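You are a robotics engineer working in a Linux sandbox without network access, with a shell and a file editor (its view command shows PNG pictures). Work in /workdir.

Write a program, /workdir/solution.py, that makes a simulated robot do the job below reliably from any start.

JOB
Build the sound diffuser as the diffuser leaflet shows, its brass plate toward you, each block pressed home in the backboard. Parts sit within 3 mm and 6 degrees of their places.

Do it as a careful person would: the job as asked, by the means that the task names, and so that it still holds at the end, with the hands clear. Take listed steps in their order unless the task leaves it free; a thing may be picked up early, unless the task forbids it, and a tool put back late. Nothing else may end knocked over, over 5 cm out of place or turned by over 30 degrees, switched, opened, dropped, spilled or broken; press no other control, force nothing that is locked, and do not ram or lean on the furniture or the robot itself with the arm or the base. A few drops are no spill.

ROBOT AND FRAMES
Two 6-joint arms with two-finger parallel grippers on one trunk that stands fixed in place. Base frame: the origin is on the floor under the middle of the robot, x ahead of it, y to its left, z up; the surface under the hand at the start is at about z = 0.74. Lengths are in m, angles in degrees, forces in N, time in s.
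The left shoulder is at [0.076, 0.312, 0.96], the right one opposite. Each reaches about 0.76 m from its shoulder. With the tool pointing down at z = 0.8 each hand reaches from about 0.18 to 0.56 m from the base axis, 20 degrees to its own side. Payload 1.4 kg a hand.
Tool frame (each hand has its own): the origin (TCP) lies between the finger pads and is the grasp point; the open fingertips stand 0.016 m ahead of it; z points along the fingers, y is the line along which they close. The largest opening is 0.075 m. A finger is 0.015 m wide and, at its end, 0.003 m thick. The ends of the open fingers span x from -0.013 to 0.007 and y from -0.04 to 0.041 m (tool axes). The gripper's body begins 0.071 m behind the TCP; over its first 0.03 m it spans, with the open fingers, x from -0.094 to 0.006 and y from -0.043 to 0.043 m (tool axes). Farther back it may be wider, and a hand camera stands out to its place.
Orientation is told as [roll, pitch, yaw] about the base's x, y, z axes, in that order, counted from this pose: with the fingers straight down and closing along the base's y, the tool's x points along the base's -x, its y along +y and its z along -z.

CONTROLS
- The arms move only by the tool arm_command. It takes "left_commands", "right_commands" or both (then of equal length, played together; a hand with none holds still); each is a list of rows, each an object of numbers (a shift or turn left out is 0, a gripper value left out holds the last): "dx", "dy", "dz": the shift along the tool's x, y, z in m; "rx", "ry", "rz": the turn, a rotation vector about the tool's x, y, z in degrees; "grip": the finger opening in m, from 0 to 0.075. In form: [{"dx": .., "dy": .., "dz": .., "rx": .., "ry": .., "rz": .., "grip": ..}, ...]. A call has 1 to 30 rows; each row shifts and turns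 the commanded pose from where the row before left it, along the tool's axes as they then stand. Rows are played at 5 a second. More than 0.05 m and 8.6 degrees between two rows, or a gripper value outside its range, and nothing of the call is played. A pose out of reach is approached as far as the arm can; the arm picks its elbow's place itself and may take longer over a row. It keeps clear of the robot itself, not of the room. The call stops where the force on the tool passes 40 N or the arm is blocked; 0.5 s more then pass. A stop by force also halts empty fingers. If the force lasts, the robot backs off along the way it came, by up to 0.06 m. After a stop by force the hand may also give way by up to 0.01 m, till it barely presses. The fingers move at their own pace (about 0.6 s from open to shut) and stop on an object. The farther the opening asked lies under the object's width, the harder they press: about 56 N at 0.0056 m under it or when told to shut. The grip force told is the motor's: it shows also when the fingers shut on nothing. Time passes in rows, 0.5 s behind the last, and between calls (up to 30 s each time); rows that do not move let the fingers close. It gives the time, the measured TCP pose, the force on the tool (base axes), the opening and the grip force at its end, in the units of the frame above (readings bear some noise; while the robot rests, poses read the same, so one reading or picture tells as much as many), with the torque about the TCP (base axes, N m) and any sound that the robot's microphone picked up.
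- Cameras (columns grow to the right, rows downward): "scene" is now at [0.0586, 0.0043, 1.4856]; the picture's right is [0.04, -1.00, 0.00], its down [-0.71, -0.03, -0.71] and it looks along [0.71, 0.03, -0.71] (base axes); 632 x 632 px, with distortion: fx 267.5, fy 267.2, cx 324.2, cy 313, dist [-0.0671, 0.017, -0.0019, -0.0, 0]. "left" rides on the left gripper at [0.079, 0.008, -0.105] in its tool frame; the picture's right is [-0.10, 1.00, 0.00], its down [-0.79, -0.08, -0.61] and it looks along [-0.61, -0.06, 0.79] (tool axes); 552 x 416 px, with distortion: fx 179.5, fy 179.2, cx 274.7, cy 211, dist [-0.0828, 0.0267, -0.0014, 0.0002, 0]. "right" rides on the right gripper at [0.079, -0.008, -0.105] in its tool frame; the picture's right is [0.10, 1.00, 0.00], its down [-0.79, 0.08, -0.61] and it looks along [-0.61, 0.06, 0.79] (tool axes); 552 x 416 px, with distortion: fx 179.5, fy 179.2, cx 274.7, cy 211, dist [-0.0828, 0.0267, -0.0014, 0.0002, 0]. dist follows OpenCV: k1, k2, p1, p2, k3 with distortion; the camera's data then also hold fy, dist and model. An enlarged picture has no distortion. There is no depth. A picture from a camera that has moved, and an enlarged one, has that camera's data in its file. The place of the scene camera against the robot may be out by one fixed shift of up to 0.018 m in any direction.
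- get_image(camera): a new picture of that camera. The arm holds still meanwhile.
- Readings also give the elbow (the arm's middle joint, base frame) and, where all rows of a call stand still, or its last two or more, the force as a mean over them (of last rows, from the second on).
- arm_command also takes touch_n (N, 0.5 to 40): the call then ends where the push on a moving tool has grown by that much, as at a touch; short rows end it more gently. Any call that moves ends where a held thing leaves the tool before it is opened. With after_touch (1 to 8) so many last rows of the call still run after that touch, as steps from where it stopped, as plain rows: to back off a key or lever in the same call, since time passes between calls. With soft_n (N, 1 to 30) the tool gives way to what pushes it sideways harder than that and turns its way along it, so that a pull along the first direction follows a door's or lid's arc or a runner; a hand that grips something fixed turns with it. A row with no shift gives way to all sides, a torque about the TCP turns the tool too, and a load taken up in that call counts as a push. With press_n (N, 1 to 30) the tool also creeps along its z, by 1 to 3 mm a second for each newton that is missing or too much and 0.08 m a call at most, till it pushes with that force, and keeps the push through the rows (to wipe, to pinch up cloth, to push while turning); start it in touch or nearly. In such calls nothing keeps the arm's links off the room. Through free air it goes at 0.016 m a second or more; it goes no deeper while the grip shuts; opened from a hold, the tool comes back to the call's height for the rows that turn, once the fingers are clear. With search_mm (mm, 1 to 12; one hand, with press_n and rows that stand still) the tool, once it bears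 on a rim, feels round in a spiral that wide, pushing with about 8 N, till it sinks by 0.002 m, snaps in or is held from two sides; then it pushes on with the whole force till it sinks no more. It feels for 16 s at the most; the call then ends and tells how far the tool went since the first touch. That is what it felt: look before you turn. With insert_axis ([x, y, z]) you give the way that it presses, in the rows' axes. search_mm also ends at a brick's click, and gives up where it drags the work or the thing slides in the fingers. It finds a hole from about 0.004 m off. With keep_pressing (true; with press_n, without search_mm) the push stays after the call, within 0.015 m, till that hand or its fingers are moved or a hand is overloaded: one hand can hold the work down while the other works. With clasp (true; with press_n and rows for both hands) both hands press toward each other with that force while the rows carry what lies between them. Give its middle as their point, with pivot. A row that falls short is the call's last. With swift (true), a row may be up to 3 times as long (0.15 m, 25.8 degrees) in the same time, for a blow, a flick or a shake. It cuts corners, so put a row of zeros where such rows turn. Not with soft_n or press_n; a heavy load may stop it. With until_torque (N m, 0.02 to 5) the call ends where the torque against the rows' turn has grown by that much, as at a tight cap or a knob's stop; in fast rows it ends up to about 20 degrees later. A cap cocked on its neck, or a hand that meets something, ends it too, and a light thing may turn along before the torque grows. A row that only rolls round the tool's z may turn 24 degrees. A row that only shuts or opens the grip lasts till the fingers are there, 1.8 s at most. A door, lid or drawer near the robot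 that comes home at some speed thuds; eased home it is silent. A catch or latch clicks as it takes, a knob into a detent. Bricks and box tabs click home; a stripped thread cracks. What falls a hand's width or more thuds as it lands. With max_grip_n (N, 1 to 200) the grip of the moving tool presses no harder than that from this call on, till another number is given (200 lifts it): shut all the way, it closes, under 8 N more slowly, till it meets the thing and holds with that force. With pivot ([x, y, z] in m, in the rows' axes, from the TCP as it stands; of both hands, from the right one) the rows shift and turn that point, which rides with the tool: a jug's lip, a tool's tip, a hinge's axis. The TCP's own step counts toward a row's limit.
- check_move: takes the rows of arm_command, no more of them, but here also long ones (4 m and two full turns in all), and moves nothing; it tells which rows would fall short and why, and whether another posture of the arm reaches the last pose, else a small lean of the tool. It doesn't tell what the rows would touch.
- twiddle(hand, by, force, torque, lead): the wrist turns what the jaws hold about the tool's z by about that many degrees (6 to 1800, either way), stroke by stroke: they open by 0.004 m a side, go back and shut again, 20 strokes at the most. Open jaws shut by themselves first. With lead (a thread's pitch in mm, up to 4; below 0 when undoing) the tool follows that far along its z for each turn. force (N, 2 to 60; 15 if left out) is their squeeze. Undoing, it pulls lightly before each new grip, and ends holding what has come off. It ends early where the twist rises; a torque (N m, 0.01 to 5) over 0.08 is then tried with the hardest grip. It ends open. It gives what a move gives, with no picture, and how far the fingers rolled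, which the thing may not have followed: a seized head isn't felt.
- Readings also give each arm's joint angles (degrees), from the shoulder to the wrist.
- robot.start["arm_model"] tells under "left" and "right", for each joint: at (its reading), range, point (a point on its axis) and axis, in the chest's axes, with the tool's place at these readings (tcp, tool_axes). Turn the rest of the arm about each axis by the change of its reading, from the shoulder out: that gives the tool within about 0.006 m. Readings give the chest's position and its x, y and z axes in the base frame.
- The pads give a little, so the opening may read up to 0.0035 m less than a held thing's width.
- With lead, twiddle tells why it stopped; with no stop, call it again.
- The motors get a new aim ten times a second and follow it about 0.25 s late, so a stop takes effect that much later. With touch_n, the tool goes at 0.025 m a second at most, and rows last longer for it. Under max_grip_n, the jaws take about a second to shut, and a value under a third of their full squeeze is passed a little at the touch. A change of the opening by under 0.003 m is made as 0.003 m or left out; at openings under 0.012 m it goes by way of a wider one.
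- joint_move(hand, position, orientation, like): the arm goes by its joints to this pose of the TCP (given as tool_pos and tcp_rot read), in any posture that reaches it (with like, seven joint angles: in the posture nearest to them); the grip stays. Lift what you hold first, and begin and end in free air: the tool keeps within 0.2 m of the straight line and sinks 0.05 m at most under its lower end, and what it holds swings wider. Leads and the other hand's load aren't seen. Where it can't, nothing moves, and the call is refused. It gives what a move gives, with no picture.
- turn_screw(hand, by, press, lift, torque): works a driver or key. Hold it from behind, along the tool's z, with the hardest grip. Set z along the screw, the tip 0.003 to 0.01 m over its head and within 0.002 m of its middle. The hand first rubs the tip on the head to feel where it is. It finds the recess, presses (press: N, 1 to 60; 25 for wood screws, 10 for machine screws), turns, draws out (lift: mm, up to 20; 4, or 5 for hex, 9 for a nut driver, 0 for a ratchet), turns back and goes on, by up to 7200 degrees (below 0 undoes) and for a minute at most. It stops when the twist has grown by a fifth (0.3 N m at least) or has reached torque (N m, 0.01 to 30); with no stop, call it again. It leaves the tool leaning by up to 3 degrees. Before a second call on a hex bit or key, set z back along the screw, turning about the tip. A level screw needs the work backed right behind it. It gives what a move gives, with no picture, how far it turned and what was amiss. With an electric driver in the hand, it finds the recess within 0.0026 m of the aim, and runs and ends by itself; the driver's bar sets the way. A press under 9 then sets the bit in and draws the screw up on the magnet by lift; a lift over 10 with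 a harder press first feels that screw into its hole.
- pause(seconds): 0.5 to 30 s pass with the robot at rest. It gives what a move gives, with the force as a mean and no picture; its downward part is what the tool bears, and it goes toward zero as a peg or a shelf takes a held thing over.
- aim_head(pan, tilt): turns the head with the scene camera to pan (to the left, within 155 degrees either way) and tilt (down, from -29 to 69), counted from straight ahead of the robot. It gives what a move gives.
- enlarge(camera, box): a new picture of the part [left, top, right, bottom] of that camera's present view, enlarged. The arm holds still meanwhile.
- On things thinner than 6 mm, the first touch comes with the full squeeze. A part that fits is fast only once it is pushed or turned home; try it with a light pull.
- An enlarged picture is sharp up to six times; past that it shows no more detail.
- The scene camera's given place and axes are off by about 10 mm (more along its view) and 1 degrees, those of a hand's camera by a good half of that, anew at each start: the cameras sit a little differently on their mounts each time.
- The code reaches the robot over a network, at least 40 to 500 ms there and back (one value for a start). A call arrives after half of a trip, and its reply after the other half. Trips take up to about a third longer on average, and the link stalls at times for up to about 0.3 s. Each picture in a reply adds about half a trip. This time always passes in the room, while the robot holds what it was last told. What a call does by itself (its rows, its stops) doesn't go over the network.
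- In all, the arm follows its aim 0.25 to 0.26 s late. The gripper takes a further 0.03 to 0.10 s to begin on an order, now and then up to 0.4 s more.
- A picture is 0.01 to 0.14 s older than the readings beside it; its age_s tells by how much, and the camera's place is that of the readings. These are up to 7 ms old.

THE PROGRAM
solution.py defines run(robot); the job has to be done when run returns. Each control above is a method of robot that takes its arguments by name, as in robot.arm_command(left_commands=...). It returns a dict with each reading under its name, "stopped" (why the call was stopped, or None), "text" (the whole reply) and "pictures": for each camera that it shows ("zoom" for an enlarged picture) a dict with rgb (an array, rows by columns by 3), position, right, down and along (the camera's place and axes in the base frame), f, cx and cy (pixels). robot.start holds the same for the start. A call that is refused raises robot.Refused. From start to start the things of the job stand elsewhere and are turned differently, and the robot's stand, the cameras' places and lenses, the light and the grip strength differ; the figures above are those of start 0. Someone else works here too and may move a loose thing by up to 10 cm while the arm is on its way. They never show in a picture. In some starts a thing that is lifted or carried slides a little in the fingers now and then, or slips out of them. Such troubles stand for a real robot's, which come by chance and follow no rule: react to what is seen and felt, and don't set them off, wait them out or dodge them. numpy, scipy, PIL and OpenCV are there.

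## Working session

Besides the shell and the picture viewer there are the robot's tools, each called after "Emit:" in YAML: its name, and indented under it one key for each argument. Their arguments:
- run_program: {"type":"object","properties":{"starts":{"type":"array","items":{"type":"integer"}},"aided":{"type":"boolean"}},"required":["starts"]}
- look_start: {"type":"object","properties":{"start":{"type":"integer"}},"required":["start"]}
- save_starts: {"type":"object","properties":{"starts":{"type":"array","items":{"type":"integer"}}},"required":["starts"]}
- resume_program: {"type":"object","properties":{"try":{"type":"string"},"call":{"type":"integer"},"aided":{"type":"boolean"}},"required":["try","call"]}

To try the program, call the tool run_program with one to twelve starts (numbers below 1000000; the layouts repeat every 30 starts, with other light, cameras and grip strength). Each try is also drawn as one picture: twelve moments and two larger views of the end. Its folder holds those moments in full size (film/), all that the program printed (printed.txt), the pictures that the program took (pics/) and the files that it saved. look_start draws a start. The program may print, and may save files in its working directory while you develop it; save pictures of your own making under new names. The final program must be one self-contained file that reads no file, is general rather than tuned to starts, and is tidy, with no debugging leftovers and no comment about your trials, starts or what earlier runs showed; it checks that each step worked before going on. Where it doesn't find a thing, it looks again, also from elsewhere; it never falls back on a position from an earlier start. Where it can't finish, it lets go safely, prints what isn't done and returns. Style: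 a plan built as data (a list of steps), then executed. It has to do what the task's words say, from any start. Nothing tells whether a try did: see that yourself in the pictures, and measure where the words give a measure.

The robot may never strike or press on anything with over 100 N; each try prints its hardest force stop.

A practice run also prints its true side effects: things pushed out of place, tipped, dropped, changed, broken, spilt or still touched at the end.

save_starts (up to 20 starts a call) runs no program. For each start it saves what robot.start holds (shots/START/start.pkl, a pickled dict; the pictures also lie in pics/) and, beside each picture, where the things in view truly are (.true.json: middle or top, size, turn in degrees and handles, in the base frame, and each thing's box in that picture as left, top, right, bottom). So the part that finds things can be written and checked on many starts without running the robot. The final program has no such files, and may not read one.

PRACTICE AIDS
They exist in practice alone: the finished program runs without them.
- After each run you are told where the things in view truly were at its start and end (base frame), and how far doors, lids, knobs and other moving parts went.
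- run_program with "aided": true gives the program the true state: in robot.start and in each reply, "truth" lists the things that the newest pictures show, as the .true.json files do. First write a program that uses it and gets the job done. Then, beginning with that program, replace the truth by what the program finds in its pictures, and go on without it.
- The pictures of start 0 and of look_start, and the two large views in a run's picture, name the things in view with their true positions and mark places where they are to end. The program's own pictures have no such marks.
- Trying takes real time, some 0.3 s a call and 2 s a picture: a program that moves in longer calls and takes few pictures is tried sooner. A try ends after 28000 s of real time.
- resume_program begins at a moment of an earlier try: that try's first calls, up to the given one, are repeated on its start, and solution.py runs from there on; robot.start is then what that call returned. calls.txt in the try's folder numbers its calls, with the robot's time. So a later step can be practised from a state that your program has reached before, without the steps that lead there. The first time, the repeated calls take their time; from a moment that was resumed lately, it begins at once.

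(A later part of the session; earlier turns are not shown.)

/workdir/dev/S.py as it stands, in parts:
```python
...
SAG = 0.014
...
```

View /workdir/runs/041_start104/film.png

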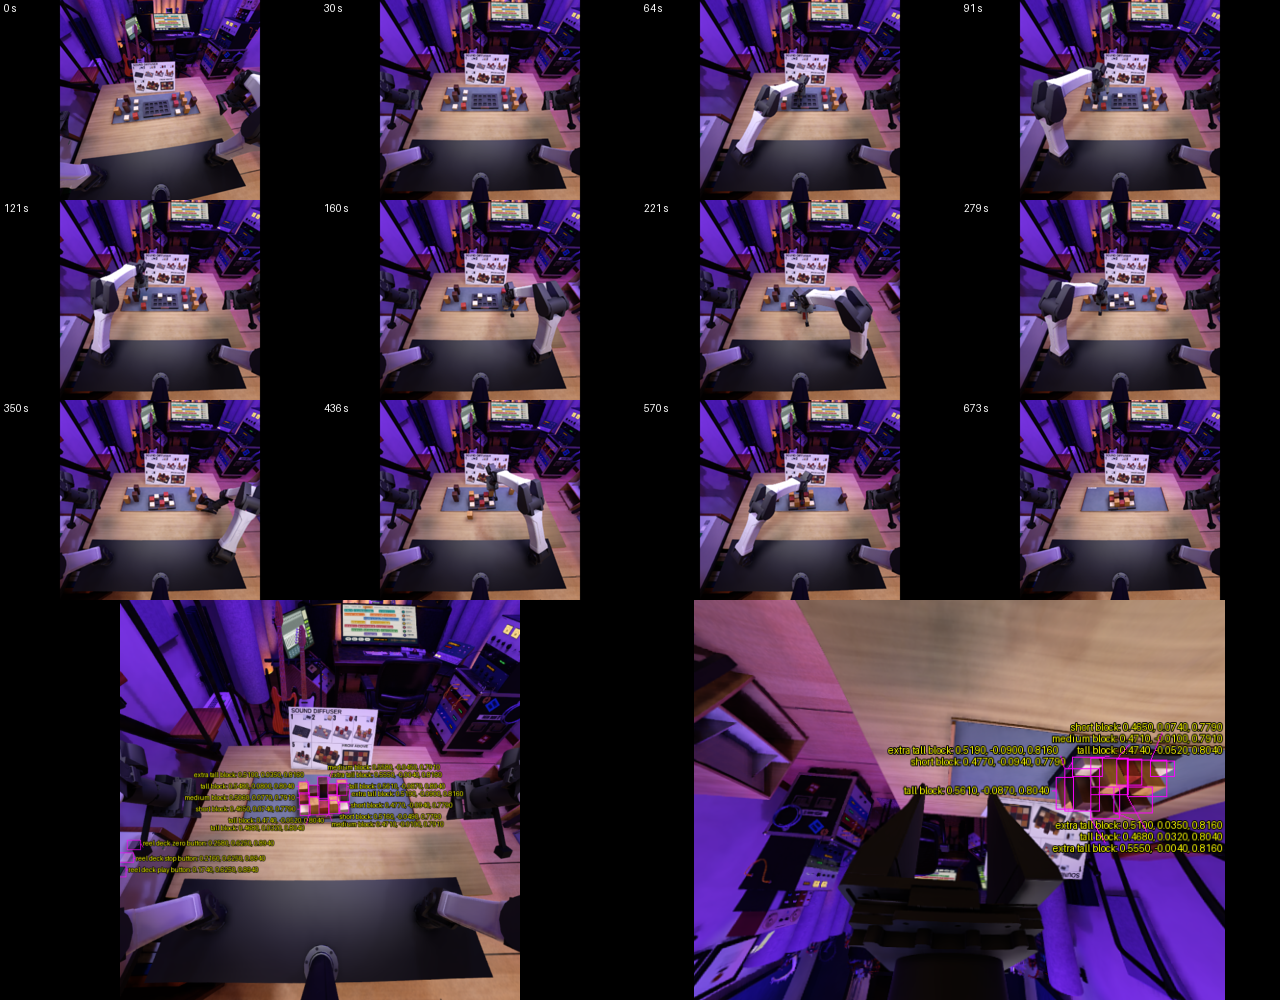

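```bash
cd /workdir; cp dev/S.py dev/S_044.py; mkdir -p dev/v044; cp dev/p*.py dev/v044/; awk '/choose \(.medium., \(1, 0\)\)/{f=1} /choose \(.medium., \(2, 2\)\)/{f=0} f' runs/044_start118/log.txt | sed -E 's/gap [0-9.]+ //; s/ +/ /g; s/err \[[^]]*\] \[[^]]*\]//' | cut -c1-200 | tail -n +9
```

```text
[ 149 267.0] move left 1 to [436.4 129. 803. ] miss [ 0.3 -0.2 2.9] F [0.3 1.3 1.2] 
[ 150 268.1] move left 1 to [436.4 129. 802. ] miss [ 1.1 -0.6 1.9] F [-0.1 -0.4 0.3] 
[ 151 269.2] grip 0.0 0.0394 54.1 F [0.7 0.4 1.2]
[ 151 269.2] lower
[ 152 270.5] move left 1 to [438.4 128.7 831.7] miss [ 3.5 -1.2 0.7] F [-0.3 -0.2 -1.1] held off [-21.4 93.7 18.8] rot [-0.5 -0.8 7.1] tcp-in-block [-3.1 -0. 41.6]
[ 153 272.5] move left 3 to [506.6 34.4 878.3] miss [ 0.1 -0.3 2.8] F [-3.1 1.9 -0.7] held off [ 0.4 -0.5 67.5] rot [-0.2 -0.5 0. ] tcp-in-block [-3.1 -0. 41.6]
[ 154 272.5] look left 0.2s sup 0.86 n 411  low [] held off [-0.7 1.9 66.9] rot [ 0.5 -0.1 0.6] tcp-in-block [-2.3 0.1 41.6]
[ 155 274.3] move left 1 to [508.1 35.2 860.6] miss [1.5 0.7 1.5] F [ 0.2 -0.4 -1. ] held off [ 2.2 1.3 48.5] rot [0.1 0.1 0.2] tcp-in-block [-2.3 0.1 41.6]
[ 156 274.3] look left 0.3s sup 0.87 n 404  low [] held off [ 1.4 -0.7 49.1] rot [ 0.3 0.1 -0.3] tcp-in-block [-2.2 0.2 41.6]
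[ 157 276.1] move left 1 to [508.2 35.2 843.6] miss [-3.1 1.9 -4.7] F [-0.9 -0.2 0.5] held off [-2.8 2.9 25.3] rot [ 0.6 0.6 -0.1] tcp-in-block [-2.2 0.2 41.6]
[ 158 276.1] look left 0.2s sup 0.87 n 405  low [] held off [-2.1 2.2 26.2] rot [ 0.4 0.4 -0.2] tcp-in-block [-1.9 0.2 40.9]
[ 159 278.4] move left 1 to [505.9 36.6 853.9] miss [-0.7 0.7 -2.2] F [ 0.5 -0.3 -0.7] held off [-3. 3. 38.8] rot [ 0.6 0.6 -0.1] tcp-in-block [-1.9 0.2 40.9]
[ 160 280.5] move left 1 to [508.5 35.3 842.9] miss [ 0.1 -0.6 1.5] F [-1. 0.5 0.5] held off [ 1.1 -0.1 31.6] rot [-0.1 -0.4 -0.2] tcp-in-block [-1.9 0.2 40.9]
[ 161 280.5] look left 0.3s sup 0.87 n 397  low [] held off [ 2. 0. 31.2] rot [-0.1 -0.3 -0.2] tcp-in-block [-2. 0.2 41.4]
[ 162 282.8] move left 1 to [508.3 35.3 830.4] miss [ 2.1 -1.9 2.8] F [0.5 0.3 0.6] held off [ 3. -1.4 19.8] rot [-0.1 -0.4 -0.2] tcp-in-block [-2. 0.2 41.4]
[ 163 282.8] look left 0.2s sup 0.86 n 388  low [] held off [ 3.2 -0.9 20.1] rot [-0.2 -0.3 -0. ] tcp-in-block [-1.7 0.2 41. ]
[ 164 285.2] move left 1 to [511. 33.9 841. ] miss [ 1.1 -0. -0.2] F [ 1.5 0. -1. ] held off [ 4.4 -1. 27.8] rot [-0.4 -0.4 0.1] tcp-in-block [-1.7 0.2 41. ]
[ 165 286.8] move left 1 to [506.7 34.7 830. ] miss [-1.7 0.7 -2.7] F [ 2.5 -1.4 0.9] held off [-3.1 0.9 14.3] rot [ 0.3 0.2 -0.1] tcp-in-block [-1.7 0.2 41. ]
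[ 166 286.8] look left 0.3s sup 0.86 n 388  low [] held off [-2.4 3. 12.4] rot [0.4 0.6 0.4] tcp-in-block [-1.7 0.2 41.3]
[ 167 288.8] move left 1 to [506. 37.4 841.3] miss [ 0.3 1. -1.9] F [ 0. 0.4 -0.7] held off [-2.2 4. 26.1] rot [0.5 0.8 0.4] tcp-in-block [-1.7 0.2 41.3]
[ 168 290.9] move left 1 to [506.7 34.7 830.3] miss [ 1.2 0.2 -2.6] F [ 0.3 -0.7 0.9] held off [ 0. 0.1 14.4] rot [-0.2 -0.2 0.3] tcp-in-block [-1.7 0.2 41.3]
[ 169 290.9] look left 0.2s sup 0.86 n 385  low [] held off [ 1.9 0.4 17. ] rot [-0.2 -1. 0.4] tcp-in-block [-1.4 0.2 40.5]
[ 170 293.2] move left 1 to [509.5 35.2 840.4] miss [-0.1 -0.3 -2.5] F [ 1.1 -0.1 -0.8] held off [ 1.9 0.1 25.5] rot [-0.1 -1. 0.4] tcp-in-block [-1.4 0.2 40.5]
[ 171 295.1] move left 1 to [507. 34.6 829.5] miss [ 1.1 -0. 2. ] F [-2.1 2.3 -0.4] held off [ 0.1 -0.1 19. ] rot [-0.1 -0.4 0.2] tcp-in-block [-1.4 0.2 40.5]
[ 172 295.1] look left 0.3s sup 0.86 n 398  low [] held off [ 0.5 -0.1 19.4] rot [-0. -0.9 0.3] tcp-in-block [-1.1 0.2 40.1]
[ 173 297.8] move left 1 to [507.2 34.6 816.1] miss [ 3.3 -0.4 8.2] F [-0.1 -0.1 4.1] held off [ 2.7 -0.6 12.3] rot [-0.2 -1. 0.2] tcp-in-block [-1.1 0.2 40.1]
[ 174 303.7] push 7 [ 0. 0. -3.] F [-0.6 -0.1 7.2] T [ 0.7 -0.2 -0.2] held off [ 1.5 -1.4 11.9] rot [-0.1 -0.9 -0. ] tcp-in-block [-1.1 0.2 40.1]
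[ 175 303.7] look left 0.2s sup 0.85 n 387  low [] held off [ 2.2 -1.8 13.1] rot [-0.3 -1.3 -0.1] tcp-in-block [-1.2 0.2 40.3]
[ 176 306.6] move left 1 to [509.8 33. 840.3] miss [-2. 2.1 -0.1] F [-0.9 -0.5 -1.8] held off [ 0.1 0.4 27.9] rot [-0.1 -1.1 -0. ] tcp-in-block [-1.2 0.2 40.3]
[ 177 308.5] move left 1 to [507.2 34.6 829.3] miss [ 3.4 -1.3 8.2] F [-2.8 2.1 0.3] held off [ 2.9 -1.6 25.2] rot [-0.5 -1.2 0.1] tcp-in-block [-1.2 0.2 40.3]
[ 178 308.5] look left 0.2s sup 0.86 n 393  low [] held off [ 3.6 -2.3 25.1] rot [-0.3 -0.9 0.3] tcp-in-block [-1.8 0.2 41.2]
[ 179 310.8] move left 1 to [510.9 32.5 854.1] miss [ 2.1 -2.2 0.6] F [ 0.9 -0.5 -2. ] held off [ 5.7 -4.6 41.6] rot [-0.4 -1. 0.2] tcp-in-block [-1.8 0.2 41.2]
[ 180 312.4] move left 1 to [508.6 35.2 843.2] miss [ 0.6 -1.8 1.7] F [ 2. -1.5 0. ] held off [ 1.5 -1.3 31.8] rot [-0.1 -0.3 0.2] tcp-in-block [-1.8 0.2 41.2]
[ 181 312.4] look left 0.2s sup 0.87 n 402  low [] held off [ 1.4 -1.7 29.1] rot [-0.2 -0. 0.3] tcp-in-block [-2.1 0.2 41.5]
[ 182 315.5] move left 1 to [508.3 35.3 830.5] miss [ 0.6 -1.7 -0.5] F [-1. -0.5 0.5] held off [ 1.4 -1.2 16.5] rot [-0.1 -0.2 -0.1] tcp-in-block [-2.1 0.2 41.5]
[ 183 315.5] look left 0.3s sup 0.86 n 392  low [] held off [ 2.1 -1. 19.8] rot [-0.2 -0.4 -0.1] tcp-in-block [-1.2 0.2 40.5]
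[ 184 317.9] move left 1 to [510.2 33.8 840.5] miss [-0.1 -0.8 1.6] F [-0.3 0.6 -1.2] held off [ 1.9 -1.8 29.6] rot [-0.2 -0.3 -0.4] tcp-in-block [-1.2 0.2 40.5]
[ 185 320.0] move left 1 to [507.1 34.6 829.5] miss [-0.6 0.1 -1.4] F [ 0.9 -0.1 0.2] held off [-1.9 0.2 15.6] rot [ 0.1 0. -0.1] tcp-in-block [-1.2 0.2 40.5]
[ 186 320.0] look left 0.3s sup 0.86 n 397  low [] held off [-0.8 0.7 15.3] rot [-0. 0.4 0.2] tcp-in-block [-1.5 0.2 41.1]
[ 187 322.1] move left 1 to [506.8 34.6 817.1] miss [-0.1 -1.3 5.4] F [-0.9 0.4 6.5] held off [-1.4 -1.4 9.4] rot [-0.1 0. 0. ] tcp-in-block [-1.5 0.2 41.1]
[ 188 328.2] push 7 [ 0. 0. -3.] F [0.6 1.6 4.2] T [-0.4 -0.2 -0.3] held off [-3.7 -0.6 0.6] rot [ 0.1 0.4 -0. ] tcp-in-block [-1.5 0.2 41.1]
[ 189 328.2] look left 0.2s sup 0.86 n 378  low [] held off [-1.3 -0. 1.7] rot [0.1 0.4 0.1] tcp-in-block [-1.6 0.2 41.2]
[ 189 328.2] press
[ 190 331.3] !! arm_command ['heard: snap'] 
[ 190 331.3] push 4 [ 0.4 -0.2 -4. ] F [-1.3 1.8 6.3] T [-0.1 -0.4 0.7] held off [-0.8 0.3 -0.3] rot [0. 0.3 0.2] tcp-in-block [-1.6 0.2 41.2]
[ 191 332.4] push 1 [0. 0. 0.] F [-2.9 1.4 -0.9] T [-0.4 -1.8 -0.1] held off [0.4 1. 2. ] rot [ 0. -0. 0.4] tcp-in-block [-1.6 0.2 41.2]
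[ 192 333.4] grip 0.052 0.0523 0.0 F [-1.2 1.1 -1.2]
```

```bash
cd /workdir; grep -n "push 4\|push 7\|snap\|choose\|LOAD" runs/044_start108/log.txt | sed -E 's/ +/ /g' | cut -c1-190
```

```text
16:[ 17 28.5] choose ('short', (0, 1)) 0.3s left ('s', 537, 133, 762, 3) yaw 3 slant 35 z [0.57, 0.03, -0.82] tib [-5. 0. 23.] open 0.052 cost 3.1 near None
31:[ 30 51.2] push 7 [ 0. 0. -3.] F [-0.7 -0.4 3.5] T [-0.2 -0.8 0.4] held off [-4.4 0.5 -0.3] rot [-0.1 0.6 0.2] tcp-in-block [-4.9 0.2 23.7]
34:[ 32 55.2] push 4 [ 0.4 -0.2 -4. ] F [-2. 0.7 6.8] T [ 0.7 -0.5 -0.6] held off [-0.9 0.2 -0.1] rot [-0.3 0.4 -0. ] tcp-in-block [-4.7 0.3 23.7]
35:[ 33 59.1] !! arm_command ['heard: snap'] 
36:[ 33 59.1] push 4 [ 0.4 -0.2 -4. ] F [-1.8 0.8 5.3] T [ 0.9 -1.6 0.7] held off [-1. -0.1 -1.4] rot [-0.5 0.1 -0.1] tcp-in-block [-4.7 0.3 23.7]
39:[ 35 61.0] choose ('short', (1, 3)) 0.2s left ('s', 457, 206, 762, -2) yaw -2 slant 35 z [0.57, -0.02, -0.82] tib [-5. 0. 23.] open 0.052 cost 3.0 near None
57:[ 50 87.0] !! arm_command ['heard: snap'] 
58:[ 50 87.0] push 4 [ 0.4 -0.3 -4. ] F [-0.6 2.2 3.7] T [-0.6 -1.4 0.2] held off [-1.9 0.4 -1.9] rot [-0.6 0. 0.1] tcp-in-block [-3.2 0.2 24.5]
61:[ 52 89.2] choose ('short', (2, 0)) 0.1s left ('s', 621, 130, 762, -5) yaw -5 slant 25 z [0.42, -0.04, -0.91] tib [-5. 0. 23.] open 0.052 cost 4.1 near None
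80:[ 68 113.2] push 4 [ 0.4 -0.3 -4. ] F [ 0. -0.1 6.4] T [0.8 0.5 0.1] held off [-1.8 1.7 0.2] rot [-0.3 0.5 0.2] tcp-in-block [-3. 0.1 18.2]
81:[ 69 116.3] !! arm_command ['heard: snap'] 
82:[ 69 116.3] push 4 [ 0.4 -0.3 -4. ] F [-0.8 -0.9 7.5] T [1.8 1.1 0.5] held off [-1.2 1.8 -1.2] rot [-0.5 0.3 0.1] tcp-in-block [-3. 0.1 18.2]
85:[ 71 118.4] choose ('short', (2, 4)) 0.1s right ('s', 458, -229, 762, 0) yaw -0 slant 30 z [0.5, -0.0, -0.87] tib [-5. 0. 23.] open 0.052 cost 1.8 near None
108:[ 91 146.3] !! arm_command ['heard: snap'] 
109:[ 91 146.3] push 4 [ 0.4 0.2 -4. ] F [-2.6 -0.6 8.8] T [-0.8 -0.4 0. ] held off [-1.9 -0.5 0.7] rot [ 0.2 -0.4 0.1] tcp-in-block [-3. -0.1 22.8]
112:[ 93 148.4] choose ('medium', (0, 3)) 0.3s right ('m', 617, -231, 762, 82) yaw -8 slant 30 z [0.5, -0.07, -0.87] tib [-5. 0. 40.] open 0.052 cost 0.1 near None
134:[ 112 172.4] !! arm_command ['heard: snap'] 
135:[ 112 172.4] push 4 [ 0.4 0.2 -4. ] F [-1.6 -1.6 6.3] T [-1.5 0.1 -0.1] held off [-1.1 0.2 -0.5] rot [0.5 0.2 0.2] tcp-in-block [-4.4 -0.1 41.4]
138:[ 114 174.5] choose ('medium', (1, 0)) 0.2s left ('m', 460, 132, 762, 7) yaw 7 slant 20 z [0.34, 0.04, -0.94] tib [-5. 0. 40.] open 0.052 cost -0.9 near None
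162:[ 136 210.3] push 7 [ 0. 0. -3.] F [ 1.6 -0.2 3.6] T [-0.2 0.6 0.1] held off [-2.6 -0. -1.6] rot [0. 0.3 0.1] tcp-in-block [-2.6 0.2 41.1]
165:[ 138 213.6] !! arm_command ['heard: snap'] 
166:[ 138 213.6] push 4 [ 0.4 -0.2 -4. ] F [0.6 0.6 7.5] T [-0.2 1.1 -0.2] held off [-0.8 0.4 -1.3] rot [-0.2 0.1 -0. ] tcp-in-block [-2.6 0.2 41.5]
169:[ 140 215.8] choose ('medium', (2, 2)) 0.1s right ('m', 538, -230, 762, -2) yaw -2 slant 20 z [0.34, -0.01, -0.94] tib [-5. 0. 40.] open 0.052 cost -1.0 near None
192:[ 160 244.6] !! arm_command ['heard: snap'] 
193:[ 160 244.6] push 4 [ 0.4 0.2 -4. ] F [-0.3 -0.6 7.8] T [0.2 0.5 0. ] held off [-1.6 1.8 -0.2] rot [-0.2 0. 0.1] tcp-in-block [-3. -0.2 41.1]
196:[ 162 246.7] choose ('tall', (0, 0)) 0.3s left ('t', 521, 282, 762, 1) yaw 1 slant 30 z [0.5, 0.01, -0.87] tib [-5. 0. 65.] open 0.052 cost 0.2 near None
218:[ 178 271.4] choose ('tall', (0, 0)) 0.4s left ('t', 516, 281, 762, -1) yaw -1 slant 30 z [0.5, -0.01, -0.87] tib [-5. 0. 65.] open 0.052 cost 0.2 near None
241:[ 199 304.6] push 7 [ 0. 0. -3.] F [ 1.7 -0.1 4.4] T [-0.3 -0.5 0.3] held off [-2.5 -0.9 0. ] rot [-0.1 -0.1 0.1] tcp-in-block [-4.1 0.2 66.8]
244:[ 201 308.1] !! arm_command ['heard: snap'] 
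245:[ 201 308.1] push 4 [ 0.4 -0.2 -4. ] F [ 1.2 -0.5 5.9] T [ 0.5 1.8 -0.2] held off [-0.3 -0.1 -1.3] rot [-0.3 -0.4 0.2] tcp-in-block [-3.9 0.1 66.8]
248:[ 203 310.2] choose ('tall', (0, 4)) 0.3s right ('t', 457, -304, 762, -5) yaw -5 slant 30 z [0.5, -0.04, -0.87] tib [-5. 0. 73.] open 0.052 cost 0.9 near None
261:[ 214 327.1] LOAD 0.92 tib change [ 0. -0. 5.2] [-0.2 0.5 0. ]
274:[ 226 344.6] push 7 [ 0. 0. -3.] F [ 0.4 -0.3 4.7] T [0.5 0.1 0.1] held off [-2.2 1. 0.9] rot [-0.1 0.2 0.3] tcp-in-block [-4.5 -0.2 78. ]
277:[ 228 347.9] !! arm_command ['heard: snap'] 
278:[ 228 347.9] push 4 [ 0.5 0.2 -4. ] F [-1.3 -0.6 9. ] T [0.5 1.2 0.4] held off [ 0.8 0.2 -0.7] rot [-0. -0.3 0. ] tcp-in-block [-4.8 -0.3 78.3]
281:[ 230 350.0] choose ('tall', (2, 1)) 0.2s right ('t', 617, -304, 762, -5) yaw -5 slant 30 z [0.5, -0.04, -0.87] tib [-5. 0. 73.] open 0.052 cost 0.9 near None
307:[ 253 379.4] !! arm_command ['heard: snap'] 
308:[ 253 379.4] push 4 [ 0.4 0.3 -4. ] F [-0.1 -0.3 7.7] T [-1.5 0.7 -1. ] held off [ 0.3 -0.5 -0.7] rot [ 0.2 -0.2 -0.1] tcp-in-block [-4.7 -0.2 74.1]
311:[ 255 381.5] choose ('tall', (2, 3)) 0.1s right ('t', 538, -303, 762, -7) yaw -7 slant 30 z [0.5, -0.06, -0.87] tib [-5. 0. 73.] open 0.052 cost 0.9 near None
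337:[ 278 410.0] !! arm_command ['heard: snap'] 
338:[ 278 410.0] push 4 [ 0.4 0.2 -4. ] F [0.2 0.1 8.2] T [0.1 1.7 0.1] held off [ 0. 0.1 -0.4] rot [-0.1 -0.4 -0.1] tcp-in-block [-3.8 -0.2 76.9]
341:[ 280 412.1] choose ('extra tall', (0, 2)) 0.3s left ('e', 617, 206, 762, 1) yaw 1 slant 40 z [0.64, 0.01, -0.77] tib [-5. 0. 90.] open 0.052 cost 5.3 near None
369:[ 305 454.4] push 4 [ 0.4 -0.3 -4. ] F [-1.4 1.8 2.7] T [-1.1 -1.5 -0.1] held off [-3.5 -0.9 -5.1] rot [0.1 0.4 0.1] tcp-in-block [-4.2 0.4 92.9]
370:[ 306 458.4] !! arm_command ['heard: snap'] 
371:[ 306 458.4] push 4 [ 0.4 -0.3 -4. ] F [-1.6 -1.3 3. ] T [ 5.7 -0.5 2.5] held off [-3.7 -1.5 -7. ] rot [-0.2 0. 0.2] tcp-in-block [-4.2 0.4 92.9]
374:[ 308 460.5] choose ('extra tall', (1, 1)) 0.2s left ('e', 538, 206, 762, 4) yaw 4 slant 35 z [0.57, 0.04, -0.82] tib [-5. 0. 90.] open 0.052 cost 1.8 near None
406:[ 338 502.0] push 7 [ 0. 0. -3.] F [0.1 0.6 3.7] T [ 0. 0.5 -0.1] held off [-4.5 -0.1 -0.2] rot [-0.1 0.8 -0. ] tcp-in-block [-4.6 0.7 92.2]
409:[ 340 505.5] !! arm_command ['heard: snap'] 
410:[ 340 505.5] push 4 [ 0.4 -0.3 -4. ] F [ 0.1 -0.2 7.9] T [1.4 0.8 1. ] held off [-1.4 -1.7 -1.4] rot [-0.3 0. 0.2] tcp-in-block [-4.4 0.8 92.3]
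413:[ 342 507.6] choose ('extra tall', (1, 4)) 0.1s right ('e', 517, -379, 762, 6) yaw 6 slant 25 z [0.42, 0.05, -0.91] tib [-5. 0. 90.] open 0.052 cost -0.6 near None
432:[ 359 531.5] LOAD 0.89 tib change [-0.2 -0.1 5. ] [ 0.5 0.2 -0.3]
446:[ 372 551.8] push 7 [ 0. 0. -3.] F [ 1.8 -0.7 4.6] T [ 0.6 -0.3 0.1] held off [-1. -0.7 0. ] rot [ 0. 0.3 -0.1] tcp-in-block [-3.8 -0.2 96.3]
449:[ 374 555.0] !! arm_command ['heard: snap'] 
450:[ 374 555.0] push 4 [ 0.5 0.2 -4. ] F [-2.6 -1.4 6.6] T [-0.1 -1.8 0. ] held off [ 1.5 0.5 -1.5] rot [ 0.2 -0.1 -0.1] tcp-in-block [-3.7 -0.2 96.2]
```

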